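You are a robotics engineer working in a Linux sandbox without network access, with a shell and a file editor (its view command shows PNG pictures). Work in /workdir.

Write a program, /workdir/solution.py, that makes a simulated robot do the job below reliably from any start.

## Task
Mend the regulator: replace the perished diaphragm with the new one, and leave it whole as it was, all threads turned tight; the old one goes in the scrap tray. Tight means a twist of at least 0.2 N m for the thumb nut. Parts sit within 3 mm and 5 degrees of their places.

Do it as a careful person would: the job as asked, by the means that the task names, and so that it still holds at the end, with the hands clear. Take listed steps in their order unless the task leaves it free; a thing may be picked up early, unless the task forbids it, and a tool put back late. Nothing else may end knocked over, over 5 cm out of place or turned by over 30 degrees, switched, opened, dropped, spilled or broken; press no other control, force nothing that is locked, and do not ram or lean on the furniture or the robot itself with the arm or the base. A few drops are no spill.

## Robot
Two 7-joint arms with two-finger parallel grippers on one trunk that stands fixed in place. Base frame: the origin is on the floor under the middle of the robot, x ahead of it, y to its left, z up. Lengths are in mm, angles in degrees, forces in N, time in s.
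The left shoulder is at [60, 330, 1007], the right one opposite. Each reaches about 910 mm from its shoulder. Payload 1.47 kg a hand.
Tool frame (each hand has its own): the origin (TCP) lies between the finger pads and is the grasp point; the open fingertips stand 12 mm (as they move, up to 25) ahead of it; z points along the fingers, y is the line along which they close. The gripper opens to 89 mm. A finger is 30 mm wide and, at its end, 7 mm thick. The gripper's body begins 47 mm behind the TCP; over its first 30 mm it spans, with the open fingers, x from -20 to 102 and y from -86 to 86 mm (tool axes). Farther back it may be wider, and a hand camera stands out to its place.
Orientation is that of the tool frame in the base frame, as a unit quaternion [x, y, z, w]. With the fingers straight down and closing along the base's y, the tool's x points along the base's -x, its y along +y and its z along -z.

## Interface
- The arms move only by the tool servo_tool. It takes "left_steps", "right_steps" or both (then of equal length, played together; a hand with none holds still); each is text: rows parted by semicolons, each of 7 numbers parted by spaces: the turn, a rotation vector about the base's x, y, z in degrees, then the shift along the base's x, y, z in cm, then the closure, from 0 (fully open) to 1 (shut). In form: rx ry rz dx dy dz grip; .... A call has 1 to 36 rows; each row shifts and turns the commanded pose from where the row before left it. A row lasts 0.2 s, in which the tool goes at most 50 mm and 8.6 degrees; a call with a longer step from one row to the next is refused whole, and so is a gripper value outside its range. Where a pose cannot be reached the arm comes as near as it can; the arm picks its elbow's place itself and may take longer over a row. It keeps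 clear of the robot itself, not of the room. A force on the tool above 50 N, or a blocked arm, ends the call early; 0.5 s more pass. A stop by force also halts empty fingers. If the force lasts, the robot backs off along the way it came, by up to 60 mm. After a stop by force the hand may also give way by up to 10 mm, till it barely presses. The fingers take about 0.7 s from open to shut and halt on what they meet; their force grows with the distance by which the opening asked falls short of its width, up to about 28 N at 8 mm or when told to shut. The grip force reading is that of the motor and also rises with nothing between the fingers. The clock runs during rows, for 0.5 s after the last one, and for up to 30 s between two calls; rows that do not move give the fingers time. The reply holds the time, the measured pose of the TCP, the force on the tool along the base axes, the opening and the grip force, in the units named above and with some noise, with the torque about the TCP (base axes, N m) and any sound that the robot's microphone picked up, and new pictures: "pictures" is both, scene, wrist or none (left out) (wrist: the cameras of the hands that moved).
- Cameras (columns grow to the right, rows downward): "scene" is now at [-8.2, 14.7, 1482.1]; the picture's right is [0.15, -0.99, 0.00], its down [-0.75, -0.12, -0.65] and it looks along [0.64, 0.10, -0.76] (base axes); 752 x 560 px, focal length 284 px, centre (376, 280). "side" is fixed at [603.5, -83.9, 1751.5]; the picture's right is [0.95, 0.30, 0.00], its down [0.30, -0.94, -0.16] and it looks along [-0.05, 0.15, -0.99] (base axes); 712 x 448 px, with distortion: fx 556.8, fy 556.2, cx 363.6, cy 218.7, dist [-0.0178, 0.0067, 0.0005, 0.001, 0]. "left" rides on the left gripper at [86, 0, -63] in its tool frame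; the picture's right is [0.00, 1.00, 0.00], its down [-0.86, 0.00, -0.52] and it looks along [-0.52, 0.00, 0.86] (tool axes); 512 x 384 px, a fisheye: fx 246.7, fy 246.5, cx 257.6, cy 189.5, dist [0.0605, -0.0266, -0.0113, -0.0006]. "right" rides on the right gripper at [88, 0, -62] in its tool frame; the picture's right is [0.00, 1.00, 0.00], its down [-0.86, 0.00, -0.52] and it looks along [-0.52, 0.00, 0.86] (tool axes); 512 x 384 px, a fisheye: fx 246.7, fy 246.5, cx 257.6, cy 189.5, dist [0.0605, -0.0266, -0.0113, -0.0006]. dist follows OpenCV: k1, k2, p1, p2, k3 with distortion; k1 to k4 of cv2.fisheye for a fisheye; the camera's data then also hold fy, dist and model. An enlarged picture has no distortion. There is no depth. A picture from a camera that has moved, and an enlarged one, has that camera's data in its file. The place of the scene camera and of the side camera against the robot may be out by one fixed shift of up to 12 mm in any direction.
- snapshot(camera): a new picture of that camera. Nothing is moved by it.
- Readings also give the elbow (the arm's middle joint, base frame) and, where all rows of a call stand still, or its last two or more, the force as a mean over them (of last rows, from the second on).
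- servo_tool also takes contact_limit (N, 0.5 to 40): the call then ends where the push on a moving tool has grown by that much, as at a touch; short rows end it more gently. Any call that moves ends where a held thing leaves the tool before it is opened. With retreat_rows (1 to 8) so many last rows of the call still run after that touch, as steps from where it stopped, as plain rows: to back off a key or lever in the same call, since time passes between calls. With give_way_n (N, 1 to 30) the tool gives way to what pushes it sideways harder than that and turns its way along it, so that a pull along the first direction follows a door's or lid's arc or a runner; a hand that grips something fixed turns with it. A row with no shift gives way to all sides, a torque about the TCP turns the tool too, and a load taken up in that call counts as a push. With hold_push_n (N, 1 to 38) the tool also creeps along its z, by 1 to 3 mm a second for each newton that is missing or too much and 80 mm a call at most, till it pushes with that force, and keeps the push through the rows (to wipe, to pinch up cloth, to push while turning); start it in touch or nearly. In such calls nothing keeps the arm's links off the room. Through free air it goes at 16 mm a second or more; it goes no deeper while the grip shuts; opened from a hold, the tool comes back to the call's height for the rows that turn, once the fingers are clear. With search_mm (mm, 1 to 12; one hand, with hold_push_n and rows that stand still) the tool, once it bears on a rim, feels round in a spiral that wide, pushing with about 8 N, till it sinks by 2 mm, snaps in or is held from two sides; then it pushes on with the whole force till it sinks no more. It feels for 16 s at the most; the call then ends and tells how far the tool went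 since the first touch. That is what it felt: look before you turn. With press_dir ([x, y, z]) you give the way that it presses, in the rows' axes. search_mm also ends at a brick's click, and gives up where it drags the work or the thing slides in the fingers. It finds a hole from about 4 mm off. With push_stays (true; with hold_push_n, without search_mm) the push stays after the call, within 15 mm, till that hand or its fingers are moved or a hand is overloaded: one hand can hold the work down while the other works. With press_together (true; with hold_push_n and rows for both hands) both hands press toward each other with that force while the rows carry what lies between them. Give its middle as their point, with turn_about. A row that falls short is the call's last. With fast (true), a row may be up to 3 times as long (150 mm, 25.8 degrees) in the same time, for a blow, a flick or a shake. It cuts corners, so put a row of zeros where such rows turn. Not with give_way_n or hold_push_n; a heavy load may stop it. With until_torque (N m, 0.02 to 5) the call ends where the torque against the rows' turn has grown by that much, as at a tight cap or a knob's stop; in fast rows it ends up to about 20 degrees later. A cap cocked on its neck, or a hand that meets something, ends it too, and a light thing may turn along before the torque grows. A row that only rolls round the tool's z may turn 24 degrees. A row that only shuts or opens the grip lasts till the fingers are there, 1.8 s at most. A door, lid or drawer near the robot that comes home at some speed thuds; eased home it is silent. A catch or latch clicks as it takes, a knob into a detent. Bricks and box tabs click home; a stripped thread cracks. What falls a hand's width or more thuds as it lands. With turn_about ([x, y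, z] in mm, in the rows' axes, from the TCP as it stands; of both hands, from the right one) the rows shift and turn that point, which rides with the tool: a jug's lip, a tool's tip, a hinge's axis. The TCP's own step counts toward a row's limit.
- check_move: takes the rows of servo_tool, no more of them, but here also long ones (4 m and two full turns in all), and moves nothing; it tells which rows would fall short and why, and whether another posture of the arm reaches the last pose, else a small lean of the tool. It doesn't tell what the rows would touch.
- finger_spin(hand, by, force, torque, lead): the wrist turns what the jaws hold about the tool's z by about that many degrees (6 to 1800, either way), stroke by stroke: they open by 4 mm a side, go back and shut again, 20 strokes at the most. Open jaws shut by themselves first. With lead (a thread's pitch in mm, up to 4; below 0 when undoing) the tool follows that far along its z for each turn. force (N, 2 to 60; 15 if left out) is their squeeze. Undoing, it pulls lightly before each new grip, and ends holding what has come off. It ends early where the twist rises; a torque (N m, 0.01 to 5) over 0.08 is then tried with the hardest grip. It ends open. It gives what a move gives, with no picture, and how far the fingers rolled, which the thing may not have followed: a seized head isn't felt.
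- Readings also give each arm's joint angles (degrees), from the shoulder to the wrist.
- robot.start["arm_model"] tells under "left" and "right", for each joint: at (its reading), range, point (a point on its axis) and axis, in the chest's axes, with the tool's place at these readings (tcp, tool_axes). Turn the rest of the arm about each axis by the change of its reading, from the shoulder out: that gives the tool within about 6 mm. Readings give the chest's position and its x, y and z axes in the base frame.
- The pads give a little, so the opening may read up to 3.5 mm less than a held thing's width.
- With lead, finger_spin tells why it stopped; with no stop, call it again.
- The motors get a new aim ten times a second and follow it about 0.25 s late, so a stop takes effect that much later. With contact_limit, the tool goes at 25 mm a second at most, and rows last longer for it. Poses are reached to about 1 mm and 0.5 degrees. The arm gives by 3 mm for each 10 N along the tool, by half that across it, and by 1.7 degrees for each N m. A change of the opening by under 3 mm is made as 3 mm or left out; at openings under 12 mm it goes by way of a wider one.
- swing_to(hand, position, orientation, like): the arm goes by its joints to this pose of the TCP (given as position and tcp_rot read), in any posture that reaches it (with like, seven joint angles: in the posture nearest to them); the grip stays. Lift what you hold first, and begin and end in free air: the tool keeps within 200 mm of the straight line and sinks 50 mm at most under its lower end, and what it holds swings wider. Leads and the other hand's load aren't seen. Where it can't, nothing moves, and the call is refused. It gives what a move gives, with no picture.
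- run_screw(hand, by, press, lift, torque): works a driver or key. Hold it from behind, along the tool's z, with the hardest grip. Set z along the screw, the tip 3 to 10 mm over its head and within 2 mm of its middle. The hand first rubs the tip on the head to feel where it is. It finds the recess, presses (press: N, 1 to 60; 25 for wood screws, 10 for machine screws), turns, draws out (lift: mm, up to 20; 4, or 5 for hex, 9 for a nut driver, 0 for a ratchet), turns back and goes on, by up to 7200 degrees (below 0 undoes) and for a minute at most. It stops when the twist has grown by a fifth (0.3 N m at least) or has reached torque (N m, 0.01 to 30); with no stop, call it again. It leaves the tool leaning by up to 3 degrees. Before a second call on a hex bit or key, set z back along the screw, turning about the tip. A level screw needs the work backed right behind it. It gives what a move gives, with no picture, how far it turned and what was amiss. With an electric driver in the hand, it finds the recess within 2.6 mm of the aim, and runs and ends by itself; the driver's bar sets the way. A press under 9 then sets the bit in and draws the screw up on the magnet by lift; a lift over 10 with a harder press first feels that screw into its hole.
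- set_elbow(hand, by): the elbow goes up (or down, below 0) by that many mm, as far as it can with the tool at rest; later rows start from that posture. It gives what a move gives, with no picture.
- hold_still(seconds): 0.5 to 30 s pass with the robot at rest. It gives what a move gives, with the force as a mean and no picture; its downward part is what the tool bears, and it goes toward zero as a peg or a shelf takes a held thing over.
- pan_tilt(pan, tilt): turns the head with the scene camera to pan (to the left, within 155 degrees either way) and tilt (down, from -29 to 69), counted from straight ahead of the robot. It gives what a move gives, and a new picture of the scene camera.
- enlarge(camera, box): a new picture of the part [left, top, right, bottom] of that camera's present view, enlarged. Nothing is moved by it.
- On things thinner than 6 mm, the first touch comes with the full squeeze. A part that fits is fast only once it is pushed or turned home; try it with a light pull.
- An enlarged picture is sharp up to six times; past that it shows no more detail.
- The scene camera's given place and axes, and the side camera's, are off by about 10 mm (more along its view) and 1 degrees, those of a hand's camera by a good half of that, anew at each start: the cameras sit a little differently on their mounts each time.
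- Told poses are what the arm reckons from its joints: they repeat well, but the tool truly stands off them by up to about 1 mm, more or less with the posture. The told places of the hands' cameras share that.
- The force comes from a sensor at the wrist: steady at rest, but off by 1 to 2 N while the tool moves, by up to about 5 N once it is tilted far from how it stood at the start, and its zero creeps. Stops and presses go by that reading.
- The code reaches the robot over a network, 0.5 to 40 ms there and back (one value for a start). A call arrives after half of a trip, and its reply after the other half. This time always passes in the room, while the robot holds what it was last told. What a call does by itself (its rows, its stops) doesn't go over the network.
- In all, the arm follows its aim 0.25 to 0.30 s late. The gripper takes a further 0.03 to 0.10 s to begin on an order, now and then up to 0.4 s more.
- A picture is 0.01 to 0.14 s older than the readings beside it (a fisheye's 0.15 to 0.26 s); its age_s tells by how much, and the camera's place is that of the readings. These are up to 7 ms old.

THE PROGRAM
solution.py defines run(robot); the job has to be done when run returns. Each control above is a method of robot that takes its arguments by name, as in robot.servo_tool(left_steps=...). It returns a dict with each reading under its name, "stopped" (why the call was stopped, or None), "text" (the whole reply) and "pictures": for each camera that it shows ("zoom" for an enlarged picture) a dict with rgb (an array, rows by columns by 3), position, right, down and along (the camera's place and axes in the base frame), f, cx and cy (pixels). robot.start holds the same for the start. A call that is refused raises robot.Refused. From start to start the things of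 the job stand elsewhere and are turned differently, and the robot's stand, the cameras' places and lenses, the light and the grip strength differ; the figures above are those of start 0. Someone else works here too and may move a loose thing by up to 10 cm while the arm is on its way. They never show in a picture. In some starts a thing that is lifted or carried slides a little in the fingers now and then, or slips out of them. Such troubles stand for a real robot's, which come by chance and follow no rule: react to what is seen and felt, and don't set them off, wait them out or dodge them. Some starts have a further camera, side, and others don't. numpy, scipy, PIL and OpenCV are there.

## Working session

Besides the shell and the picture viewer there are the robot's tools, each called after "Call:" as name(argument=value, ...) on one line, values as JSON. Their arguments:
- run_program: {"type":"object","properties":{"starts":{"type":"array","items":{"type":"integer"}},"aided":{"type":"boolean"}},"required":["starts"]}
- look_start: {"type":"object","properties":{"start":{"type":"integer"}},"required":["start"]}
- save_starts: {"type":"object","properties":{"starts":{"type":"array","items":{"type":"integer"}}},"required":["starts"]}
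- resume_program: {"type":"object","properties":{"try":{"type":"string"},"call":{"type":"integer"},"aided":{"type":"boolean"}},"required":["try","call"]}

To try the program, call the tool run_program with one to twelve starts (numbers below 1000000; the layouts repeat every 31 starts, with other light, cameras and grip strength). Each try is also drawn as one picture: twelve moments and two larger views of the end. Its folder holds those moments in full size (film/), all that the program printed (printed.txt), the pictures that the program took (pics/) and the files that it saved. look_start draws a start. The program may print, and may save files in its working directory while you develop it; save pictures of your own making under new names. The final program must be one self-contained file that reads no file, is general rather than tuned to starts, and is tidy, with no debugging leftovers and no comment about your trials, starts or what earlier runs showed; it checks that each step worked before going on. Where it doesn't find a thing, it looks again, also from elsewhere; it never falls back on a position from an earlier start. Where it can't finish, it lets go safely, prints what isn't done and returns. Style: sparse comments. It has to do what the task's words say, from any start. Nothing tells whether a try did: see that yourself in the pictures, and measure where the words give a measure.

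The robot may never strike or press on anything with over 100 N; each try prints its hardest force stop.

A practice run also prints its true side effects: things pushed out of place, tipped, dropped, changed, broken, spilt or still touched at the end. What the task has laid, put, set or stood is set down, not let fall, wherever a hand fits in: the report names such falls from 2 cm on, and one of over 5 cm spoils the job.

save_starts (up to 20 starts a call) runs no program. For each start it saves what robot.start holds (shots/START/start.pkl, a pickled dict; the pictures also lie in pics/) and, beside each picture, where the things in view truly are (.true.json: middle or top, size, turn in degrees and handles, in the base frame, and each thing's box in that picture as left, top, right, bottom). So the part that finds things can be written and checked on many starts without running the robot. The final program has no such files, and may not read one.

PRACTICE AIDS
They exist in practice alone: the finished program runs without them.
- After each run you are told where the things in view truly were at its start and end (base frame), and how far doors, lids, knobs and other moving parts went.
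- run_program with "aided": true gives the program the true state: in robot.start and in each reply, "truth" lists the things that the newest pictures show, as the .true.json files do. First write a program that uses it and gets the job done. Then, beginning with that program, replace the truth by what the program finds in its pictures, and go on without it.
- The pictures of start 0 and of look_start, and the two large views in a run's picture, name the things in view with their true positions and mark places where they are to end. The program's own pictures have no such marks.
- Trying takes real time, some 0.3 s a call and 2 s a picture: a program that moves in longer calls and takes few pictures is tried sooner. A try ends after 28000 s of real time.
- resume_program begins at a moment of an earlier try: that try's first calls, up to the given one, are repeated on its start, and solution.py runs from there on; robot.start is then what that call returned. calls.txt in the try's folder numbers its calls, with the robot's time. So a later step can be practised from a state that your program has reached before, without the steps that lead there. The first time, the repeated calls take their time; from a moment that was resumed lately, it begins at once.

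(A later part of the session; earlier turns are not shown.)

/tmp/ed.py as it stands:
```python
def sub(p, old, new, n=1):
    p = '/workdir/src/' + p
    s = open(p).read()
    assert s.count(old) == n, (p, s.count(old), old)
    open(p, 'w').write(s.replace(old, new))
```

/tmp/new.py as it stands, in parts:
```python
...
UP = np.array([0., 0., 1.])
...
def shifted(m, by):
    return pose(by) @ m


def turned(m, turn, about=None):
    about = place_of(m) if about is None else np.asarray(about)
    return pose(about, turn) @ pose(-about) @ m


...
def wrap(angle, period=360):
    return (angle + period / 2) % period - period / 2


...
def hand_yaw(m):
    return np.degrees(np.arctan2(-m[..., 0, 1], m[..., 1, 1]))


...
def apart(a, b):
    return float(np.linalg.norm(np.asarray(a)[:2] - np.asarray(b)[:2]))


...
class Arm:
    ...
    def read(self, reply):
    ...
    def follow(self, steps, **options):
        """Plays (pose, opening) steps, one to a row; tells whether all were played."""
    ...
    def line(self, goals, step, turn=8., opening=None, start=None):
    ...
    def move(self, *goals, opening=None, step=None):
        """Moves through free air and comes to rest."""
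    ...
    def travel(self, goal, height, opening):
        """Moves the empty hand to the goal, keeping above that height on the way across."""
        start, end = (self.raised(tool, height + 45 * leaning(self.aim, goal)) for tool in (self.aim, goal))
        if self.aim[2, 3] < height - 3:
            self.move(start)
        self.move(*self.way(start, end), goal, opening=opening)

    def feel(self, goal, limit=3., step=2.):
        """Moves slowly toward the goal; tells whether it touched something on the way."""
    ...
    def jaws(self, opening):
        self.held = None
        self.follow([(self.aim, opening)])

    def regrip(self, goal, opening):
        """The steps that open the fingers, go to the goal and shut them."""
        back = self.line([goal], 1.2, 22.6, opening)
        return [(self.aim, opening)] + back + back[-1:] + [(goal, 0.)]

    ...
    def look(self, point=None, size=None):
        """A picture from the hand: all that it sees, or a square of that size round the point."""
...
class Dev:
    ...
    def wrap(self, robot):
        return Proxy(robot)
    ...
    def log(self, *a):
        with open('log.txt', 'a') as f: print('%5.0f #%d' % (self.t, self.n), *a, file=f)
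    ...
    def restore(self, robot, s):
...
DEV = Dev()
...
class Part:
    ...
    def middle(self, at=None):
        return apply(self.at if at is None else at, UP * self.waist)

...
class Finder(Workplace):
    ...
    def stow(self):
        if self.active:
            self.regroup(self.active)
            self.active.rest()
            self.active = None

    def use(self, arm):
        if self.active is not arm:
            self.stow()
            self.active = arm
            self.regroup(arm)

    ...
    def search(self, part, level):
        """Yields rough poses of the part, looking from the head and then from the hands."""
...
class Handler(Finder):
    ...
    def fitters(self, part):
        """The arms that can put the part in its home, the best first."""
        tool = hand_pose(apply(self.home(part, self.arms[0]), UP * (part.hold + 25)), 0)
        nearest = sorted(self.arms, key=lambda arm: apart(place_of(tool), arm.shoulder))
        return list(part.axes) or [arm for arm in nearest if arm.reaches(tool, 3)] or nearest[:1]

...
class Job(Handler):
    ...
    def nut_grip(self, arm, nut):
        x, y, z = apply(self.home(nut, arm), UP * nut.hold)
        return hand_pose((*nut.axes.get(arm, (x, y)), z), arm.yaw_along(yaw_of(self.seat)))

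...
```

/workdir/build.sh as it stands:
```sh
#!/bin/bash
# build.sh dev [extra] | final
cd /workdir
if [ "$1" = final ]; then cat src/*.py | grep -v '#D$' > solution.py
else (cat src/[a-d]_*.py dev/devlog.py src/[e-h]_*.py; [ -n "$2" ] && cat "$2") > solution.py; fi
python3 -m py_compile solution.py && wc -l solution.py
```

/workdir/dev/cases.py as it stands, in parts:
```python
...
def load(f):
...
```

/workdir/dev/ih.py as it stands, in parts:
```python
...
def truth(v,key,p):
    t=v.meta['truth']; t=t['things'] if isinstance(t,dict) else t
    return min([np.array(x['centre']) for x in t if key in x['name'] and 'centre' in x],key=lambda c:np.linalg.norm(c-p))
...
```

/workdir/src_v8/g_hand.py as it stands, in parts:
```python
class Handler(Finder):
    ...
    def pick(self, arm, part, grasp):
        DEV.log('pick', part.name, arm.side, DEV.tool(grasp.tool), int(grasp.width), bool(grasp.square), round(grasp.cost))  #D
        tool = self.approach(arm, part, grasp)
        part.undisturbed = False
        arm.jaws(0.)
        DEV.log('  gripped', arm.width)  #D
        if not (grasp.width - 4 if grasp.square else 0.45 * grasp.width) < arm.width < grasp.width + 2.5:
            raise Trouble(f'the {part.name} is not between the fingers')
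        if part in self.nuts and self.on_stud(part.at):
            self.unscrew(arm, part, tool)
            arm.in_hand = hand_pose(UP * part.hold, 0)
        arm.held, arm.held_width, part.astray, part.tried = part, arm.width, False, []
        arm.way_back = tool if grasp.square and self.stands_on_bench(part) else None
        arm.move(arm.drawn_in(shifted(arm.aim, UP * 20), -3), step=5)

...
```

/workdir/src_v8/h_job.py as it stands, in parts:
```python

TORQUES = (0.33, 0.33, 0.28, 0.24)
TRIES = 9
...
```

```bash
cd /workdir && for d in runs/004_start0 runs/010_start0 runs/011_start0; do echo "=== $d"; tail -32 $d/printed.txt | cut -c1-330; done; grep -h 'stroke\|run down\|tight\|gripped' runs/042_start112/log.txt | sed -n '1,5p;76,84p' | cut -c1-170
```

```text
=== runs/004_start0
over t=3.4 p [600.1 -98.6 950.4] yaw -89.8 tilt [0.08 0.08] f [ 0.1  0.4 -0.1] tq [-0.04  0.01  0.01] w 38.1 0.2 q [ 53.  28. -38.  88.  18.  70. -78.] 
over t=4.9 p [654.7 -62.7 869.7] yaw -89.8 tilt [0. 0.] f [ 0.4 -0.1 -0.3] tq [ 0.02  0.06 -0.01] w 38.1 0.1 q [ 45.  46. -32.  73.  24.  68. -78.] 
   settle t=5.7 p [654.9 -65.  871.2] yaw -90.2 tilt [ 0.16 -0.  ] f [0.1 0.3 0.1] tq [-0.04  0.   -0.01] w 38.1 0.1 q [ 45.  45. -32.  73.  24.  68. -78.] 
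   settle t=6.6 p [655.8 -63.1 870.2] yaw -89.8 tilt [0.08 0.08] f [0.3 0.  0.3] tq [0.   0.04 0.  ] w 38.1 0.1 q [ 45.  46. -32.  73.  24.  68. -78.] 
   settle t=7.5 p [655.1 -64.7 870. ] yaw -90.1 tilt [-0.32  0.  ] f [ 0.4  0.1 -0.2] tq [-0.02  0.04  0.  ] w 38.1 0.1 q [ 45.  46. -32.  73.  24.  68. -78.] 
down t=9.7 p [654.4 -64.4 835.4] yaw -90.0 tilt [-0.16  0.  ] f [0.  0.4 0.3] tq [-0.06  0.    0.01] w 38.1 0.0 q [ 45.  48. -32.  75.  26.  64. -80.] 
   settle t=10.4 p [655.4 -64.4 835.4] yaw -90.0 tilt [-0.16  0.  ] f [0.2 0.3 0.4] tq [-0.05  0.03  0.  ] w 38.1 0.1 q [ 45.  48. -32.  75.  26.  64. -80.] 
   settle t=11.2 p [655.1 -63.  835.3] yaw -90.0 tilt [-0.16  0.  ] f [0.3 0.3 0.1] tq [-0.04  0.04  0.  ] w 38.1 0.1 q [ 45.  48. -32.  75.  26.  64. -79.] 
   settle t=11.9 p [654.6 -64.4 835.2] yaw -90.0 tilt [0.32 0.  ] f [0.2 0.2 0. ] tq [-0.04  0.02  0.  ] w 38.1 0.1 q [ 46.  48. -32.  76.  26.  64. -80.] 
    truth thumb nut [655.0, 24.0, 816.0] [26.0, 25.0, 16.0] -90.0 0 [808.0, 824.0]
    truth thumb nut [655.0, -64.0, 816.0] [26.0, 25.0, 16.0] -90.0 0 [808.0, 824.0]
spin {'by': -90, 'lead': -1, 'force': 30} t=19.5 p [654.8 -68.2 833.8] yaw -0.2 tilt [ 0.23 -0.34] f [ 0.9 -3.  -1.4] tq [-0.11  0.01 -0.02] w 37.2 0.1 q [  21.   43.    4.   77.   -4.   60. -154.] fingers rolled: -90.0 | strokes: 2
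    truth thumb nut [655.0, 24.0, 816.0] [26.0, 25.0, 16.0] -90.0 0 [808.0, 824.0]
    truth thumb nut [655.0, -64.0, 816.0] [26.0, 25.0, 16.0] 0.0 0 [808.0, 824.0]
spin {'by': -360, 'lead': -1, 'force': 20} t=62.8 p [661.4 -61.  835.1] yaw 25.1 tilt [-1.28  1.01] f [0.3 0.1 0.1] tq [-0.04  0.1  -0.42] w 24.8 27.6 q [ -14.   73.   77.   68.  -67.   85. -154.] fingers rolled: -2.0 | strokes: 3 | stopped: the arm has no room for the strokes
    truth thumb nut [655.0, 24.0, 816.0] [26.0, 25.0, 16.0] -89.0 0 [808.0, 824.0]
    truth thumb nut [655.0, -64.0, 816.0] [26.0, 25.0, 16.0] -12.0 0 [808.0, 824.0]
=== runs/010_start0
turned 13 471.7 837.9 rise -0.3 [654.7 -63.7 837.6] yaw -135.1 [-1.5 -1.5  4.1] [-0.01  0.14  0.02] 24.8 
turned 14 476.6 837.8 rise -0.3 [655.1 -63.7 837.5] yaw -135.3 [-2.2 -0.8  4.1] [-0.02  0.11  0.02] 26.0 
turned 15 481.4 837.1 rise -0.2 [654.9 -63.7 836.9] yaw -135.3 [-1.5 -0.2  2.3] [-0.06  0.12  0.01] 24.8 
turned 16 486.3 837.3 rise -0.3 [654.8 -63.8 837. ] yaw -135.4 [-2.2 -1.1  4.3] [-0.07  0.14 -0.03] 26.0 
turned 17 491.1 836.7 rise -0.3 [654.2 -64.  836.4] yaw -135.4 [-2.5 -2.8  4. ] [-0.01  0.15  0.02] 24.8 
turned 18 495.9 836.6 rise -0.3 [654.5 -63.7 836.3] yaw -135.2 [-2.3 -1.3  4.1] [-0.03  0.12  0.03] 26.0 
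turned 19 501.0 836.6 rise -0.3 [654.5 -63.6 836.3] yaw -135.4 [-2.2 -0.6  3.9] [ 0.1   0.18 -0.01] 24.8 
turned 20 505.9 836.4 rise -0.3 [654.7 -63.7 836.1] yaw -135.4 [-1.8 -1.2  3.9] [-0.05  0.18  0.02] 26.0 
turned 21 510.8 836.3 rise -0.5 [655.1 -63.7 835.8] yaw -135.3 [-1.8 -0.7  4.1] [-0.03  0.15  0.01] 24.8 
turned 22 515.7 835.8 rise -0.3 [654.7 -64.1 835.5] yaw -135.3 [-2.2 -2.2  3.7] [-0.01  0.21  0.03] 26.0 
turned 23 520.1 835.8 rise -0.5 [654.8 -64.  835.3] yaw -103.2 [ 1.4  1.1 -0.5] [-0.02  0.09 -0.11] 24.5 stopped in row 6 (right hand): the torque grew by the amount asked; the commanded pose is now the measured one
hold t=521.2 p [654.8 -64.  835.3] yaw -103.0 tilt [ 0.07 -0.09] f [ 2.3  0.7 -0.6] tq [ 0.01  0.1  -0.05] w 24.5 27.5 q [ 50.  50. -40.  75.  32.  66. -70.] 
more t=522.2 p [654.8 -64.  835.3] yaw -104.0 tilt [ 0.07 -0.09] f [ 0.4 -0.2 -0.5] tq [0.04 0.14 0.16] w 24.8 28.0 q [ 50.  51. -40.  75.  33.  66. -69.] 
hold t=523.3 p [654.8 -63.9 835.3] yaw -104.1 tilt [-0.09 -0.07] f [-1.1  0.   0.5] tq [-0.05  0.1   0.13] w 24.8 28.0 q [ 50.  51. -40.  75.  33.  66. -68.] 
more t=524.3 p [654.8 -63.9 835.3] yaw -105.4 tilt [-0.02 -0.16] f [ 0.4 -0.5 -0.6] tq [0.11 0.07 0.14] w 24.8 28.7 q [ 50.  51. -40.  75.  33.  66. -67.] 
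hold t=525.4 p [654.8 -63.9 835.3] yaw -105.5 tilt [0. 0.] f [ 1.5 -0.3 -0.6] tq [0.09 0.18 0.05] w 24.8 28.1 q [ 50.  51. -40.  75.  33.  66. -67.] 
more t=526.4 p [654.8 -63.9 835.3] yaw -106.9 tilt [0. 0.] f [ 0.5 -0.3 -0.8] tq [0.01 0.07 0.21] w 24.8 27.7 q [ 50.  51. -40.  75.  33.  66. -66.] 
hold t=527.5 p [654.8 -63.9 835.3] yaw -107.1 tilt [0. 0.] f [-0.1 -0.6  0. ] tq [0.12 0.23 0.07] w 24.8 27.9 q [ 50.  51. -40.  75.  33.  66. -66.] 
more t=528.4 p [654.8 -63.9 835.3] yaw -108.3 tilt [-0.07  0.09] f [ 0.   0.1 -0.8] tq [-0.08 -0.05  0.21] w 24.8 28.6 q [ 50.  51. -40.  75.  33.  66. -64.] 
hold t=529.6 p [654.8 -63.9 835.3] yaw -108.6 tilt [-0.07  0.09] f [-1.4 -0.1  0.4] tq [-0.08  0.03  0.16] w 24.8 27.7 q [ 50.  51. -40.  75.  33.  66. -64.] 
more t=530.5 p [654.8 -63.9 835.3] yaw -109.8 tilt [0. 0.] f [-0.3 -0.6  0.4] tq [0.12 0.22 0.15] w 24.8 27.7 q [ 50.  51. -40.  75.  33.  66. -63.] 
hold t=531.7 p [654.8 -63.9 835.2] yaw -110.1 tilt [0. 0.] f [ 2.3  0.  -0.5] tq [0.03 0.19 0.11] w 24.8 27.8 q [ 50.  51. -40.  75.  33.  66. -63.] 
more t=532.6 p [654.8 -63.9 835.2] yaw -111.3 tilt [-0.06  0.09] f [ 1.2  0.4 -0.6] tq [-0.12 -0.08  0.24] w 24.8 27.6 q [ 50.  51. -40.  75.  33.  66. -62.] 
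hold t=533.8 p [654.8 -63.9 835.2] yaw -111.5 tilt [-0.06  0.09] f [-1.6 -0.5  0.8] tq [0.1  0.09 0.12] w 24.8 27.5 q [ 50.  51. -40.  75.  33.  66. -61.] 
more t=534.7 p [654.8 -63.8 835.2] yaw -112.8 tilt [-0.06  0.1 ] f [ 1.1 -0.1 -0.3] tq [0.07 0.16 0.25] w 24.8 27.8 q [ 50.  51. -41.  75.  34.  66. -60.] 
hold t=535.9 p [654.8 -63.8 835.2] yaw -113.0 tilt [-0.06  0.1 ] f [-0.1  0.6 -0.3] tq [-0.14 -0.13  0.19] w 24.8 27.8 q [ 50.  51. -41.  74.  34.  66. -60.] 
more t=536.8 p [654.8 -63.8 835.2] yaw -114.3 tilt [-0.06  0.1 ] f [-0.4  0.3 -0.4] tq [-0.05 -0.05  0.32] w 24.8 27.7 q [ 50.  51. -41.  74.  34.  66. -59.] 
    truth thumb nut [561.0, -30.0, 748.0] [26.0, 25.0, 16.0] -54.0 0 [740.0, 756.0]
    truth thumb nut [655.0, -64.0, 816.0] [26.0, 25.0, 16.0] -76.0 0 [808.0, 824.0]
open t=537.8 p [654.9 -63.8 835.2] yaw -114.7 tilt [-0.06  0.1 ] f [ 0.4  0.2 -0.6] tq [-0.03  0.06  0.01] w 36.0 0.0 q [ 50.  51. -41.  74.  34.  66. -58.] 
    truth thumb nut [561.0, -30.0, 748.0] [26.0, 25.0, 16.0] -54.0 0 [740.0, 756.0]
    truth thumb nut [655.0, -64.0, 816.0] [26.0, 25.0, 16.0] -76.0 0 [808.0, 824.0]
=== runs/011_start0
step -3 cmd -63.0 yaw -62.6 tq 0.02 [0.0, -0.03] nut -63.0 24.8 
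step -3 cmd -66.0 yaw -65.8 tq 0.01 [0.01, 0.01] nut -66.0 24.8 
step -3 cmd -69.0 yaw -68.8 tq 0.02 [0.03, 0.02] nut -69.0 24.8 
step -3 cmd -72.0 yaw -71.9 tq 0.02 [0.02, 0.01] nut -72.0 24.8 
step -3 cmd -75.0 yaw -74.6 tq 0.02 [0.02, 0.02] nut -74.0 24.8 
step -3 cmd -78.0 yaw -77.8 tq 0.04 [0.03, 0.03] nut -78.0 24.8 
step -3 cmd -81.0 yaw -81.1 tq 0.04 [0.04, 0.04] nut -81.0 24.8 
step -3 cmd -84.0 yaw -83.7 tq 0.05 [0.04, 0.04] nut -83.0 24.8 
step -3 cmd -87.0 yaw -86.6 tq 0.04 [0.03, 0.03] nut -86.0 24.8 
step -3 cmd -90.0 yaw -89.8 tq 0.05 [0.04, 0.01] nut -90.0 24.8 
step -3 cmd -93.0 yaw -92.9 tq 0.07 [0.04, 0.02] nut -93.0 24.8 
step -3 cmd -96.0 yaw -95.9 tq 0.13 [0.08, 0.07] nut -96.0 24.8 
step -3 cmd -99.0 yaw -98.8 tq 0.09 [0.07, 0.07] nut -98.0 24.8 
step -3 cmd -102.0 yaw -101.8 tq 0.17 [0.11, 0.05] nut -101.0 24.8 
step -3 cmd -105.0 yaw -104.5 tq 0.23 [0.08, 0.09] nut -104.0 24.8 
step -3 cmd -108.0 yaw -107.7 tq 0.19 [0.06, 0.14] nut -106.0 24.8 
step -3 cmd -111.0 yaw -110.7 tq 0.26 [0.18, 0.04] nut -108.0 24.8 
step -3 cmd -114.0 yaw -113.7 tq 0.25 [0.14, 0.11] nut -110.0 25.2 
step -3 cmd -117.0 yaw -116.5 tq 0.13 [0.2, 0.15] nut -111.0 25.2 
step -3 cmd -120.0 yaw -119.5 tq 0.16 [0.1, 0.07] nut -111.0 25.7 
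step -3 cmd -123.0 yaw -122.6 tq 0.2 [0.14, 0.12] nut -112.0 25.7 
step -3 cmd -126.0 yaw -125.7 tq 0.19 [0.06, 0.06] nut -112.0 25.7 
step 3 cmd -123.0 yaw -123.0 tq -0.11 [-0.02, 0.05] nut -112.0 25.7 
step 3 cmd -120.0 yaw -120.0 tq -0.02 [0.08, 0.1] nut -112.0 25.7 
step 3 cmd -117.0 yaw -116.9 tq 0.04 [0.06, 0.09] nut -112.0 25.2 
step 3 cmd -114.0 yaw -113.8 tq 0.0 [0.0, 0.1] nut -112.0 24.8 
step 3 cmd -111.0 yaw -111.0 tq -0.2 [-0.05, 0.02] nut -111.0 24.8 
step 3 cmd -108.0 yaw -107.8 tq -0.23 [-0.05, -0.08] nut -110.0 24.8 
step 3 cmd -105.0 yaw -105.0 tq -0.23 [-0.09, -0.09] nut -107.0 24.8 
step 3 cmd -102.0 yaw -102.0 tq -0.16 [-0.09, -0.06] nut -104.0 24.8 
step 3 cmd -99.0 yaw -99.2 tq -0.11 [0.0, -0.05] nut -101.0 24.8 
step 3 cmd -96.0 yaw -95.9 tq -0.1 [-0.02, -0.05] nut -98.0 24.8 
  139 #66   gripped 24.8
  143 #67     stroke 0 -0.3 [654.1  24.7 836. ] y135.0 t0.4 w24.8 f[-5.1, 2.9, 0.3] tq[0.01, 0.11, 0.0]
  147 #68     stroke 1 0.1 [655.1  23.9 836.6] y135.1 t0.4 w25.9 f[-3.0, 0.7, 0.8] tq[0.0, 0.01, 0.03]
  151 #69     stroke 2 0.6 [655.   23.9 837.4] y135.0 t0.1 w24.8 f[-0.1, -0.3, 0.2] tq[-0.01, -0.06, 0.02]
  154 #70     stroke 3 0.6 [655.2  23.6 837.6] y135.0 t0.2 w25.9 f[-0.4, 0.3, 0.4] tq[0.0, -0.05, 0.03]
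  634 #252     stroke 19 [655.1  23.6 837.7] y44.5 t0.3 w25.9 f[-0.8, 1.0, 2.7] tq[-0.04, -0.04, -0.02]
  638 #253     stroke 20 [655.2  23.7 837.5] y44.6 t0.3 w24.8 f[-0.8, 0.7, 2.7] tq[0.0, -0.01, -0.03]
  643 #254     stroke 21 [655.5  24.1 837.2] y44.8 t0.3 w25.9 f[-0.2, 0.2, 2.7] tq[-0.03, 0.02, -0.02]
  647 #255     stroke 22 [655.6  24.  837.2] y44.9 t0.2 w24.8 f[0.3, 0.0, 2.3] tq[0.0, -0.01, -0.02]
  651 #256     stroke 23 [655.   23.9 836.3] y44.8 t0.3 w25.9 f[-0.7, 0.3, 0.1] tq[-0.02, -0.04, -0.04]
  655 #257     stroke 24 [654.8  24.3 836. ] y112.8 t0.1 w24.8 f[-0.4, 0.4, 0.2] tq[-0.05, -0.05, -0.12]
  655 #257 run down after 24 [654.8  24.3 836. ] y112.8 t0.1 w24.8 f[-0.4, 0.4, 0.2] tq[-0.05, -0.05, -0.12]
  659 #259 tight 0.33 [655.   24.  836.1] y101.2 t0.0 w24.8 f[-0.4, 0.0, 0.1] tq[0.0, -0.04, -0.06] stopped in row 6 (left hand): the torque grew by t
  677 #271   gripped 24.8
```

```bash
cd /workdir && cat > dev/r3.py <<'EOF'
def run(robot):
    job = DEV.restore(robot, pickle.load(open('/workdir/runs/042_start112/state_322.pkl', 'rb')))
    nut = job.nuts[1]
    arm = job.fitters(nut)[0]
    job.use(arm)
    tool = job.nut_grip(arm, nut)
    arm.travel(shifted(tool, UP * 22), job.clear, nut.width + 12)
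    arm.feel(tool, 4, 5)
    def yaw():
        arm.look(nut.middle(), 60)
        ts = DEV.truth['things'] if isinstance(DEV.truth, dict) else DEV.truth
        ts = [t for t in ts if 'nut' in t['name']]
        return min(ts, key=lambda t: apart(t['centre'], nut.middle()))['yaw']
    def tq(): return DEV.r[arm.side + '_wrist_torque'][2]
    def push(limit, sign, by, rate=1.5):
        a = wrap(yaw() - hand_yaw(tool), 36)
        arm.follow(arm.regrip(turned(tool, UP * a), nut.width + 7)); arm.follow([(arm.aim, 0.)] * 2)
        t0, y0 = tq(), yaw()
        arm.follow(arm.line([turned(tool, UP * (a + sign * by))], 5, rate), until_torque=limit)
        print('%+d limit %.2f t0 %.2f' % (sign, limit, t0), 'STOP' if arm.stopped else 'none', 'tq %.2f' % tq(), 'hand %.1f' % (hand_yaw(arm.at) - hand_yaw(tool) - a), 'nut', y0, '->', yaw(), arm.width)
    for limit in (0.1, 0.14, 0.18, 0.2, 0.22, 0.24, 0.26, 0.28, 0.3, 0.33, 0.4):
        push(limit, 1, 10)
    push(0.5, 1, 15)
    for limit in (0.04, 0.06, 0.08, 0.1, 0.12, 0.14, 0.16, 0.18, 0.2, 0.22, 0.24, 0.26, 0.28, 0.3, 0.33, 0.36):
        push(limit, -1, 24)
    push(0.5, 1, 25, 3); push(0.5, 1, 25, 3)
    for t in (0.2, 0.25, 0.3, 0.4):
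        arm.jaws(nut.width + 7); arm.move(tool)
        r = job.robot.finger_spin(hand=arm.side, by=90, force=30, torque=t, lead=1); arm.read(r); arm.aim = arm.at; arm.opening = arm.width
        print('spin', t, yaw(), r['text'].split('\n')[-3:])
    arm.jaws(nut.width + 7); arm.move(tool, shifted(tool, UP * 25), step=10)
    job.stow()
EOF
./build.sh dev dev/r3.py
```

```text
1631 solution.py
```

Call:
resume_program(try="042_start112", call=322, aided=true)

```text
start 112: the program crashed; ended at 1044 s after 197 calls; force stops 1, the hardest at 60 N; side effects: wr nut1 is still touched; wr cover is still touched; picture: runs/044_start112/film.png
truly, at the start (base frame, mm): new diaphragm middle [572.0, -260.0, 751.0], turned -176.0 degrees; regulator cover middle [655.0, -20.0, 814.0], turned -90.0 degrees; thumb nut middle [655.0, 24.0, 816.0], turned -90.0 degrees; thumb nut middle [655.0, -64.0, 816.0], turned -90.0 degrees; scrap top [655.0, 250.0, 744.0], turned -90.0 degrees; scrap tray middle [655.0, 250.0, 754.0], turned -90.0 degrees
truly, at the end (base frame, mm): regulator cover middle [654.0, -19.0, 814.0], turned -90.0 degrees; thumb nut middle [655.0, 24.0, 816.0], turned -76.0 degrees; thumb nut middle [655.0, -64.0, 816.0], turned -83.0 degrees; perished diaphragm middle [656.0, 250.0, 755.0], turned -90.0 degrees; scrap top [655.0, 250.0, 744.0], turned -90.0 degrees; milk bar leaflet middle [896.0, -235.0, 873.0], turned 90.0 degrees; scrap tray middle [655.0, 250.0, 754.0], turned -90.0 degrees; regulator leaflet middle [849.0, 238.0, 873.0], turned -85.0 degrees; teat valve middle [1055.0, -255.0, 751.0], turned 90.0 degrees
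5 nut -67.0 -> -57.0 24.8
+1 limit 0.28 t0 0.01 none tq -0.03 hand 9.6 nut -57.0 -> -47.0 24.8
+1 limit 0.30 t0 -0.01 none tq 0.00 hand 9.5 nut -47.0 -> -37.0 24.8
+1 limit 0.33 t0 0.02 none tq -0.02 hand 9.8 nut -37.0 -> -27.0 24.8
+1 limit 0.40 t0 -0.01 none tq -0.02 hand 9.5 nut -27.0 -> -17.0 24.8
+1 limit 0.50 t0 -0.01 none tq -0.02 hand 14.5 nut -17.0 -> -2.0 24.8
-1 limit 0.04 t0 0.00 STOP tq 0.00 hand -5.1 nut -2.0 -> -7.0 24.8
-1 limit 0.06 t0 0.00 none tq 0.02 hand -24.1 nut -7.0 -> -31.0 24.8
-1 limit 0.08 t0 0.00 none tq 0.05 hand -23.9 nut -31.0 -> -54.0 24.8
-1 limit 0.10 t0 0.04 STOP tq -0.06 hand -9.2 nut -54.0 -> -64.0 24.8
-1 limit 0.12 t0 0.04 STOP tq -0.08 hand -0.4 nut -64.0 -> -64.0 24.8
-1 limit 0.14 t0 -0.02 STOP tq -0.10 hand -1.0 nut -64.0 -> -65.0 24.8
-1 limit 0.16 t0 -0.04 STOP tq -0.10 hand -1.0 nut -65.0 -> -66.0 24.8
-1 limit 0.18 t0 0.04 STOP tq -0.06 hand -3.8 nut -66.0 -> -69.0 24.8
-1 limit 0.20 t0 0.06 STOP tq -0.11 hand -3.2 nut -69.0 -> -71.0 24.8
-1 limit 0.22 t0 0.05 STOP tq -0.13 hand -1.2 nut -71.0 -> -71.0 24.8
-1 limit 0.24 t0 0.01 STOP tq -0.10 hand -2.0 nut -71.0 -> -72.0 24.8
-1 limit 0.26 t0 -0.02 STOP tq -0.13 hand -1.6 nut -72.0 -> -72.0 24.8
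-1 limit 0.28 t0 0.02 STOP tq -0.11 hand -2.7 nut -72.0 -> -73.0 24.8
-1 limit 0.30 t0 -0.01 STOP tq -0.06 hand -3.0 nut -73.0 -> -74.0 24.8
-1 limit 0.33 t0 0.01 none tq 0.05 hand -23.9 nut -74.0 -> -77.0 25.9
-1 limit 0.36 t0 -0.03 none tq 0.08 hand -23.7 nut -77.0 -> -78.0 25.5
+1 limit 0.50 t0 0.02 none tq -0.05 hand 25.0 nut -78.0 -> -55.0 24.8
+1 limit 0.50 t0 -0.02 none tq 0.00 hand 25.0 nut -55.0 -> -30.0 24.8
spin 0.2 -70.0 ['fingers rolled: 40.0', 'strokes: 2', 'stopped: the twist at the wrist rose to the torque asked for']
spin 0.25 -76.0 ['fingers rolled: 20.0', 'strokes: 2', 'stopped: the twist at the wrist rose to the torque asked for']
spin 0.3 -77.0 ['head pan, tilt: [0.1, 48.0]', 'fingers rolled: 90.0', 'strokes: 2']
Traceback (most recent call last):
  File "solution.py", line 1627, in run
    arm.jaws(nut.width + 7); arm.move(tool)
                             ~~~~~~~~^^^^^^
  File "solution.py", line 661, in move
    raise Trouble(f'the {self.side} arm did not get to its goal')
<run_path>.Trouble: the right arm did not get to its goal
```

```bash
cd /workdir && head -14 runs/044_start112/printed.txt; python3 - <<'EOF'
import glob,re
for r in sorted(glob.glob('runs/04[12]_*')+glob.glob('runs/039_*')+glob.glob('runs/036_*')):
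    L=[l for l in open(r+'/log.txt') if ' tight 0' in l]
    print(r[5:], [ (l.split()[3], 'S' if 'stopped' in l else 'x', re.search(r'y(\S+)',l).group(1)) for l in L])
EOF
```

```text
+1 limit 0.10 t0 0.04 STOP tq 0.14 hand 0.7 nut -76.0 -> -76.0 24.8
+1 limit 0.14 t0 0.07 STOP tq 0.14 hand 0.2 nut -76.0 -> -76.0 24.4
+1 limit 0.18 t0 0.01 STOP tq 0.14 hand 1.0 nut -76.0 -> -76.0 24.8
+1 limit 0.20 t0 0.07 STOP tq 0.12 hand 1.1 nut -76.0 -> -76.0 24.8
+1 limit 0.22 t0 -0.03 STOP tq 0.13 hand 1.8 nut -76.0 -> -75.0 24.8
+1 limit 0.24 t0 -0.04 none tq -0.15 hand 9.2 nut -75.0 -> -67.0 24.8
+1 limit 0.26 t0 -0.05 none tq -0.03 hand 9.5 nut -67.0 -> -57.0 24.8
+1 limit 0.28 t0 0.01 none tq -0.03 hand 9.6 nut -57.0 -> -47.0 24.8
+1 limit 0.30 t0 -0.01 none tq 0.00 hand 9.5 nut -47.0 -> -37.0 24.8
+1 limit 0.33 t0 0.02 none tq -0.02 hand 9.8 nut -37.0 -> -27.0 24.8
+1 limit 0.40 t0 -0.01 none tq -0.02 hand 9.5 nut -27.0 -> -17.0 24.8
+1 limit 0.50 t0 -0.01 none tq -0.02 hand 14.5 nut -17.0 -> -2.0 24.8
-1 limit 0.04 t0 0.00 STOP tq 0.00 hand -5.1 nut -2.0 -> -7.0 24.8
-1 limit 0.06 t0 0.00 none tq 0.02 hand -24.1 nut -7.0 -> -31.0 24.8
036_start100 [('0.33', 'S', '90.5'), ('0.33', 'S', '-77.3'), ('0.33', 'S', '-79.2'), ('0.33', 'S', '84.7')]
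036_start68 [('0.33', 'S', '103.6'), ('0.33', 'S', '-75.6'), ('0.33', 'S', '-78.2'), ('0.33', 'S', '102.3')]
036_start75 [('0.33', 'S', '-76.6'), ('0.33', 'S', '-76.1'), ('0.33', 'S', '-77.8'), ('0.33', 'S', '-79.0')]
036_start76 [('0.33', 'S', '106.3'), ('0.33', 'S', '-74.9'), ('0.33', 'S', '-75.8'), ('0.33', 'S', '104.4')]
036_start77 [('0.33', 'S', '-75.4'), ('0.33', 'S', '-78.7'), ('0.33', 'S', '-80.2'), ('0.33', 'S', '-76.2')]
036_start93 [('0.33', 'S', '105.2'), ('0.33', 'S', '-71.3'), ('0.33', 'S', '-69.5'), ('0.33', 'S', '103.5')]
036_start94 [('0.33', 'S', '89.1'), ('0.33', 'S', '101.7'), ('0.33', 'S', '101.2'), ('0.33', 'S', '87.7')]
036_start95 [('0.33', 'S', '-74.4'), ('0.33', 'S', '-71.8'), ('0.33', 'S', '-68.1'), ('0.33', 'S', '-76.2')]
036_start96 [('0.33', 'S', '104.3'), ('0.33', 'S', '-97.3'), ('0.33', 'x', '-124.7'), ('0.33', 'x', '-124.8'), ('0.28', 'x', '-124.8'), ('0.24', 'S', '-65.5'), ('0.33', 'S', '103.2')]
036_start97 [('0.33', 'S', '104.5'), ('0.33', 'S', '-79.4'), ('0.33', 'S', '-80.0'), ('0.33', 'S', '103.1')]
036_start98 [('0.33', 'S', '-75.7'), ('0.33', 'S', '-79.4'), ('0.33', 'S', '-80.0'), ('0.33', 'S', '-77.0')]
036_start99 [('0.33', 'S', '103.8'), ('0.33', 'S', '-94.9'), ('0.33', 'S', '-102.3'), ('0.33', 'S', '102.2')]
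039_start20 [('0.33', 'S', '-88.4'), ('0.33', 'S', '-80.3'), ('0.33', 'S', '-81.4'), ('0.33', 'S', '-91.3')]
039_start22 [('0.33', 'S', '88.5'), ('0.33', 'S', '-95.3'), ('0.33', 'S', '-97.9'), ('0.33', 'S', '84.9')]
039_start23 [('0.33', 'S', '-76.8'), ('0.33', 'S', '-77.4'), ('0.33', 'S', '-78.6'), ('0.33', 'S', '-78.2')]
039_start34 [('0.33', 'S', '104.7'), ('0.33', 'S', '-101.1'), ('0.33', 'S', '-70.0'), ('0.33', 'S', '101.9')]
039_start35 [('0.33', 'S', '103.8'), ('0.33', 'S', '-77.1'), ('0.33', 'S', '-78.9'), ('0.33', 'S', '101.0')]
039_start36 [('0.33', 'S', '-72.9'), ('0.33', 'S', '-76.6'), ('0.33', 'S', '-76.9'), ('0.33', 'S', '-70.0')]
039_start39 [('0.33', 'S', '101.6'), ('0.33', 'S', '-75.9'), ('0.33', 'S', '-77.0'), ('0.33', 'S', '100.4')]
039_start43 [('0.33', 'S', '103.2'), ('0.33', 'S', '-78.1'), ('0.33', 'S', '-80.3'), ('0.33', 'S', '100.6')]
039_start46 [('0.33', 'S', '-76.0'), ('0.33', 'S', '-78.1'), ('0.33', 'S', '-80.0'), ('0.33', 'S', '-77.2')]
039_start62 [('0.33', 'S', '103.6'), ('0.33', 'S', '-77.9'), ('0.33', 'S', '-78.1'), ('0.33', 'S', '102.3')]
039_start65 [('0.33', 'S', '80.0'), ('0.33', 'S', '-68.0'), ('0.33', 'S', '-66.9'), ('0.33', 'S', '112.6')]
039_start71 [('0.33', 'S', '-75.5'), ('0.33', 'S', '-75.0'), ('0.33', 'S', '-76.5'), ('0.33', 'S', '-77.4')]
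041_start1 [('0.33', 'S', '104.8'), ('0.33', 'S', '102.9'), ('0.33', 'S', '101.6'), ('0.33', 'S', '103.2')]
041_start101 [('0.33', 'S', '104.4'), ('0.33', 'S', '-74.4'), ('0.33', 'S', '-73.4'), ('0.33', 'S', '103.1')]
041_start102 [('0.33', 'S', '-87.7'), ('0.33', 'S', '-77.4'), ('0.33', 'S', '-78.0'), ('0.33', 'S', '-88.9')]
041_start103 [('0.33', 'S', '88.9'), ('0.33', 'S', '-97.2'), ('0.33', 'S', '-101.2'), ('0.33', 'S', '85.4')]
042_start104 [('0.33', 'S', '91.1'), ('0.33', 'S', '-79.1'), ('0.33', 'S', '-79.6'), ('0.33', 'S', '88.1')]
042_start105 [('0.33', 'S', '103.6'), ('0.33', 'x', '-124.3'), ('0.33', 'S', '-116.1'), ('0.33', 'x', '-124.2'), ('0.33', 'x', '-124.5'), ('0.28', 'S', '-81.1'), ('0.33', 'S', '101.6')]
042_start106 [('0.33', 'S', '-79.6'), ('0.33', 'S', '-77.3'), ('0.33', 'S', '-80.4'), ('0.33', 'S', '-79.9')]
042_start107 [('0.33', 'S', '106.6'), ('0.33', 'S', '-73.1'), ('0.33', 'S', '-71.2'), ('0.33', 'S', '105.3')]
042_start108 [('0.33', 'S', '-89.4'), ('0.33', 'S', '-75.7'), ('0.33', 'S', '-77.3'), ('0.33', 'S', '-92.8')]
042_start109 [('0.33', 'S', '-75.5'), ('0.33', 'S', '-76.8'), ('0.33', 'S', '-78.1'), ('0.33', 'S', '-77.2')]
042_start110 [('0.33', 'S', '94.6'), ('0.33', 'S', '-74.6'), ('0.33', 'S', '-76.0'), ('0.33', 'S', '93.0')]
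042_start111 [('0.33', 'S', '104.6'), ('0.33', 'S', '104.0'), ('0.33', 'S', '102.6'), ('0.33', 'S', '102.1')]
042_start112 [('0.33', 'S', '101.2'), ('0.33', 'S', '-78.8'), ('0.33', 'x', '-125.0'), ('0.33', 'x', '-124.7'), ('0.28', 'S', '-80.3'), ('0.33', 'x', '55.1'), ('0.33', 'x', '55.3'), ('0.28', 'x', '55.3'), ('0.24', 'S', '99.2')]
042_start113 [('0.33', 'S', '-76.5'), ('0.33', 'S', '-77.5'), ('0.33', 'S', '-78.3'), ('0.33', 'S', '-76.6')]
042_start114 [('0.33', 'S', '-69.0'), ('0.33', 'S', '-76.8'), ('0.33', 'S', '-78.2'), ('0.33', 'S', '-67.8')]
042_start115 [('0.33', 'S', '105.3'), ('0.33', 'S', '-75.8'), ('0.33', 'S', '-76.9'), ('0.33', 'S', '102.8')]
```

```bash
cd /workdir && cat > /tmp/e5.py <<'EOF'
exec(open('/tmp/ed.py').read())
sub('h_job.py', 'TORQUES = (0.33, 0.33, 0.28, 0.24)', 'TORQUES = (0.36, 0.33, 0.28, 0.24, 0.24)')
sub('g_hand.py', "DEV.log('  gripped', arm.width)  #D", "DEV.log('  gripped', arm.width, DEV.r[arm.side + '_finger_force'])  #D")
EOF
python3 /tmp/e5.py; ./build.sh dev; cat > dev/sm.py <<'EOF'
import glob, re, sys
for r in sorted(sum([glob.glob('runs/%s*' % a) for a in sys.argv[1:]], [])):
    L = open(r + '/log.txt').read().split('\n')
    g = [l.split()[-1] for l in L if 'gripped' in l][:1]
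    print(r[5:], 'grip', g, ' '.join(l.split()[3] + ('S' if 'stopped' in l else 'x') for l in L if ' tight 0' in l), '| searched', sum('searched' in l for l in L), '| elbow', [l.split()[-1] for l in L if 'max left' in l])
EOF
```

```text
1599 solution.py
```

Call:
run_program(starts=[116,117,118,124,125,126,127,128,129,130,131,132], aided=true)

```text
start 116: the program ran to its end; ended at 827 s after 331 calls; force stops 0; side effects: none; picture: runs/045_start116/film.png
truly, at the start (base frame, mm): new diaphragm middle [623.0, -422.0, 751.0], turned -98.0 degrees; regulator cover middle [655.0, -120.0, 814.0], turned -90.0 degrees; thumb nut middle [655.0, -76.0, 816.0], turned -90.0 degrees; thumb nut middle [655.0, -164.0, 816.0], turned -90.0 degrees; scrap top [655.0, 150.0, 744.0], turned -90.0 degrees; scrap tray middle [655.0, 150.0, 754.0], turned -90.0 degrees
truly, at the end (base frame, mm): new diaphragm middle [654.0, -120.0, 806.0], turned -102.0 degrees; regulator cover middle [654.0, -120.0, 814.0], turned -90.0 degrees; thumb nut middle [655.0, -76.0, 816.0], turned -78.0 degrees; thumb nut middle [655.0, -164.0, 816.0], turned -94.0 degrees; perished diaphragm middle [654.0, 149.0, 755.0], turned -89.0 degrees; scrap top [655.0, 150.0, 744.0], turned -90.0 degrees
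Done; the nuts hold 0.36 and 0.36 N m.

start 117: the program ran to its end; ended at 823 s after 331 calls; force stops 0; side effects: none; picture: runs/045_start117/film.png
truly, at the start (base frame, mm): new diaphragm middle [663.0, -207.0, 751.0], turned -57.0 degrees; regulator cover middle [655.0, -20.0, 814.0], turned -90.0 degrees; thumb nut middle [655.0, 24.0, 816.0], turned -90.0 degrees; thumb nut middle [655.0, -64.0, 816.0], turned -90.0 degrees; scrap top [655.0, 250.0, 744.0], turned -90.0 degrees; scrap tray middle [655.0, 250.0, 754.0], turned -90.0 degrees
truly, at the end (base frame, mm): new diaphragm middle [654.0, -20.0, 806.0], turned -57.0 degrees; regulator cover middle [654.0, -21.0, 814.0], turned -90.0 degrees; thumb nut middle [655.0, 24.0, 816.0], turned -78.0 degrees; thumb nut middle [655.0, -64.0, 816.0], turned -77.0 degrees; perished diaphragm middle [654.0, 250.0, 755.0], turned -90.0 degrees; scrap top [655.0, 250.0, 744.0], turned -90.0 degrees
Done; the nuts hold 0.36 and 0.36 N m.

start 118: the program ran to its end; ended at 871 s after 335 calls; force stops 0; side effects: none; picture: runs/045_start118/film.png
truly, at the start (base frame, mm): new diaphragm middle [631.0, -307.0, 751.0], turned 9.0 degrees; regulator cover middle [655.0, 30.0, 814.0], turned -90.0 degrees; thumb nut middle [655.0, 74.0, 816.0], turned -90.0 degrees; thumb nut middle [655.0, -14.0, 816.0], turned -90.0 degrees; scrap top [655.0, 300.0, 744.0], turned -90.0 degrees; scrap tray middle [655.0, 300.0, 754.0], turned -90.0 degrees
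truly, at the end (base frame, mm): new diaphragm middle [654.0, 30.0, 806.0], turned 18.0 degrees; regulator cover middle [656.0, 29.0, 814.0], turned -90.0 degrees; thumb nut middle [655.0, 74.0, 816.0], turned -77.0 degrees; thumb nut middle [655.0, -14.0, 816.0], turned -77.0 degrees; perished diaphragm middle [655.0, 300.0, 755.0], turned -90.0 degrees; scrap top [655.0, 300.0, 744.0], turned -90.0 degrees
Done; the nuts hold 0.36 and 0.36 N m.

start 124: the program ran to its end; ended at 888 s after 357 calls; force stops 0; side effects: none; picture: runs/045_start124/film.png
truly, at the start (base frame, mm): new diaphragm middle [608.0, -197.0, 751.0], turned -146.0 degrees; regulator cover middle [655.0, -20.0, 814.0], turned -90.0 degrees; thumb nut middle [655.0, 24.0, 816.0], turned -90.0 degrees; thumb nut middle [655.0, -64.0, 816.0], turned -90.0 degrees; scrap top [655.0, 250.0, 744.0], turned -90.0 degrees; scrap tray middle [655.0, 250.0, 754.0], turned -90.0 degrees
truly, at the end (base frame, mm): new diaphragm middle [655.0, -20.0, 806.0], turned -142.0 degrees; regulator cover middle [655.0, -20.0, 814.0], turned -90.0 degrees; thumb nut middle [655.0, 24.0, 816.0], turned -68.0 degrees; thumb nut middle [655.0, -64.0, 816.0], turned -67.0 degrees; perished diaphragm middle [656.0, 250.0, 755.0], turned -89.0 degrees; scrap top [655.0, 250.0, 744.0], turned -90.0 degrees
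While fitting the new diaphragm: the new diaphragm is no longer where it was.
While fitting the first nut: the thumb nut has shifted between the fingers.
Done; the nuts hold 0.36 and 0.36 N m.

start 125: the program ran to its end; ended at 844 s after 327 calls; force stops 0; side effects: none; picture: runs/045_start125/film.png
truly, at the start (base frame, mm): new diaphragm middle [617.0, -86.0, 751.0], turned -117.0 degrees; regulator cover middle [705.0, 80.0, 814.0], turned -90.0 degrees; thumb nut middle [705.0, 124.0, 816.0], turned -90.0 degrees; thumb nut middle [705.0, 36.0, 816.0], turned -90.0 degrees; scrap top [705.0, 350.0, 744.0], turned -90.0 degrees
truly, at the end (base frame, mm): new diaphragm middle [704.0, 80.0, 806.0], turned -117.0 degrees; regulator cover middle [705.0, 80.0, 814.0], turned -90.0 degrees; thumb nut middle [705.0, 124.0, 816.0], turned -79.0 degrees; thumb nut middle [705.0, 36.0, 816.0], turned -79.0 degrees; perished diaphragm middle [705.0, 350.0, 755.0], turned -90.0 degrees; scrap top [705.0, 350.0, 744.0], turned -90.0 degrees
Done; the nuts hold 0.28 and 0.33 N m.

start 126: the program ran to its end; ended at 872 s after 358 calls; force stops 0; side effects: none; picture: runs/045_start126/film.png
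truly, at the start (base frame, mm): new diaphragm middle [744.0, -109.0, 751.0], turned -40.0 degrees; regulator cover middle [655.0, -120.0, 814.0], turned -90.0 degrees; thumb nut middle [655.0, -76.0, 816.0], turned -90.0 degrees; thumb nut middle [655.0, -164.0, 816.0], turned -90.0 degrees; scrap top [655.0, 150.0, 744.0], turned -90.0 degrees; scrap tray middle [655.0, 150.0, 754.0], turned -90.0 degrees
truly, at the end (base frame, mm): new diaphragm middle [655.0, -121.0, 806.0], turned -115.0 degrees; regulator cover middle [655.0, -120.0, 814.0], turned -90.0 degrees; thumb nut middle [655.0, -76.0, 816.0], turned -79.0 degrees; thumb nut middle [655.0, -164.0, 816.0], turned -80.0 degrees; perished diaphragm middle [654.0, 150.0, 755.0], turned -86.0 degrees; scrap top [655.0, 150.0, 744.0], turned -90.0 degrees
While fitting the first nut: the thumb nut slipped out of the fingers.
Done; the nuts hold 0.36 and 0.36 N m.

start 127: the program ran to its end; ended at 950 s after 376 calls; force stops 0; side effects: none; picture: runs/045_start127/film.png
truly, at the start (base frame, mm): new diaphragm middle [626.0, -127.0, 751.0], turned 99.0 degrees; regulator cover middle [655.0, 30.0, 814.0], turned -90.0 degrees; thumb nut middle [655.0, 74.0, 816.0], turned -90.0 degrees; thumb nut middle [655.0, -14.0, 816.0], turned -90.0 degrees; scrap top [655.0, 300.0, 744.0], turned -90.0 degrees; scrap tray middle [655.0, 300.0, 754.0], turned -90.0 degrees
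truly, at the end (base frame, mm): new diaphragm middle [656.0, 30.0, 806.0], turned 99.0 degrees; regulator cover middle [655.0, 30.0, 814.0], turned -90.0 degrees; thumb nut middle [655.0, 74.0, 816.0], turned -165.0 degrees; thumb nut middle [655.0, -14.0, 816.0], turned -66.0 degrees; perished diaphragm middle [655.0, 300.0, 755.0], turned -80.0 degrees; scrap top [655.0, 300.0, 744.0], turned -90.0 degrees
While taking off the first nut: the thumb nut slipped out of the fingers.
While taking off the first nut: the thumb nut slipped out of the fingers.
Done; the nuts hold 0.36 and 0.36 N m.

start 128: the program ran to its end; ended at 826 s after 326 calls; force stops 0; side effects: none; picture: runs/045_start128/film.png
truly, at the start (base frame, mm): new diaphragm middle [608.0, -301.0, 751.0], turned -122.0 degrees; regulator cover middle [655.0, -20.0, 814.0], turned -90.0 degrees; thumb nut middle [655.0, 24.0, 816.0], turned -90.0 degrees; thumb nut middle [655.0, -64.0, 816.0], turned -90.0 degrees; scrap top [655.0, 250.0, 744.0], turned -90.0 degrees
truly, at the end (base frame, mm): new diaphragm middle [656.0, -20.0, 806.0], turned -123.0 degrees; regulator cover middle [656.0, -20.0, 814.0], turned -90.0 degrees; thumb nut middle [655.0, 24.0, 816.0], turned -77.0 degrees; thumb nut middle [655.0, -64.0, 816.0], turned -78.0 degrees; perished diaphragm middle [655.0, 250.0, 755.0], turned -90.0 degrees; scrap top [655.0, 250.0, 744.0], turned -90.0 degrees
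Done; the nuts hold 0.36 and 0.36 N m.

start 129: the program ran to its end; ended at 876 s after 337 calls; force stops 0; side effects: none; picture: runs/045_start129/film.png
truly, at the start (base frame, mm): new diaphragm middle [594.0, -281.0, 751.0], turned -88.0 degrees; regulator cover middle [655.0, -70.0, 814.0], turned -90.0 degrees; thumb nut middle [655.0, -26.0, 816.0], turned -90.0 degrees; thumb nut middle [655.0, -114.0, 816.0], turned -90.0 degrees; scrap top [655.0, 200.0, 744.0], turned -90.0 degrees; scrap tray middle [655.0, 200.0, 754.0], turned -90.0 degrees
truly, at the end (base frame, mm): new diaphragm middle [656.0, -70.0, 806.0], turned -88.0 degrees; regulator cover middle [656.0, -70.0, 814.0], turned -90.0 degrees; thumb nut middle [655.0, -26.0, 816.0], turned -78.0 degrees; thumb nut middle [655.0, -114.0, 816.0], turned -79.0 degrees; perished diaphragm middle [655.0, 200.0, 755.0], turned -89.0 degrees; scrap top [655.0, 200.0, 744.0], turned -90.0 degrees
Done; the nuts hold 0.28 and 0.33 N m.

start 130: the program ran to its end; ended at 797 s after 319 calls; force stops 0; side effects: none; picture: runs/045_start130/film.png
truly, at the start (base frame, mm): new diaphragm middle [532.0, 21.0, 751.0], turned -68.0 degrees; regulator cover middle [655.0, 30.0, 814.0], turned -90.0 degrees; thumb nut middle [655.0, 74.0, 816.0], turned -90.0 degrees; thumb nut middle [655.0, -14.0, 816.0], turned -90.0 degrees; scrap top [655.0, 300.0, 744.0], turned -90.0 degrees
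truly, at the end (base frame, mm): new diaphragm middle [656.0, 30.0, 806.0], turned -69.0 degrees; regulator cover middle [655.0, 30.0, 814.0], turned -90.0 degrees; thumb nut middle [655.0, 74.0, 816.0], turned -75.0 degrees; thumb nut middle [655.0, -14.0, 816.0], turned -106.0 degrees; perished diaphragm middle [656.0, 300.0, 755.0], turned -90.0 degrees; scrap top [655.0, 300.0, 744.0], turned -90.0 degrees
Done; the nuts hold 0.36 and 0.36 N m.

start 131: the program ran to its end; ended at 842 s after 334 calls; force stops 0; side effects: none; picture: runs/045_start131/film.png
truly, at the start (base frame, mm): new diaphragm middle [683.0, -165.0, 751.0], turned -160.0 degrees; regulator cover middle [655.0, -20.0, 814.0], turned -90.0 degrees; thumb nut middle [655.0, 24.0, 816.0], turned -90.0 degrees; thumb nut middle [655.0, -64.0, 816.0], turned -90.0 degrees; scrap top [655.0, 250.0, 744.0], turned -90.0 degrees
truly, at the end (base frame, mm): new diaphragm middle [654.0, -20.0, 806.0], turned -160.0 degrees; regulator cover middle [654.0, -20.0, 814.0], turned -90.0 degrees; thumb nut middle [655.0, 24.0, 816.0], turned -77.0 degrees; thumb nut middle [655.0, -64.0, 816.0], turned -52.0 degrees; perished diaphragm middle [655.0, 250.0, 755.0], turned -91.0 degrees; scrap top [655.0, 250.0, 744.0], turned -90.0 degrees
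Done; the nuts hold 0.36 and 0.33 N m.

start 132: the program ran to its end; ended at 840 s after 332 calls; force stops 0; side effects: none; picture: runs/045_start132/film.png
truly, at the start (base frame, mm): new diaphragm middle [658.0, -162.0, 751.0], turned 103.0 degrees; regulator cover middle [655.0, -20.0, 814.0], turned -90.0 degrees; thumb nut middle [655.0, 24.0, 816.0], turned -90.0 degrees; thumb nut middle [655.0, -64.0, 816.0], turned -90.0 degrees; scrap top [655.0, 250.0, 744.0], turned -90.0 degrees; scrap tray middle [655.0, 250.0, 754.0], turned -90.0 degrees
truly, at the end (base frame, mm): new diaphragm middle [656.0, -21.0, 806.0], turned 103.0 degrees; regulator cover middle [656.0, -21.0, 814.0], turned -90.0 degrees; thumb nut middle [655.0, 24.0, 816.0], turned -79.0 degrees; thumb nut middle [655.0, -64.0, 816.0], turned -77.0 degrees; perished diaphragm middle [656.0, 250.0, 755.0], turned -85.0 degrees; scrap top [655.0, 250.0, 744.0], turned -90.0 degrees
Done; the nuts hold 0.36 and 0.36 N m.
```

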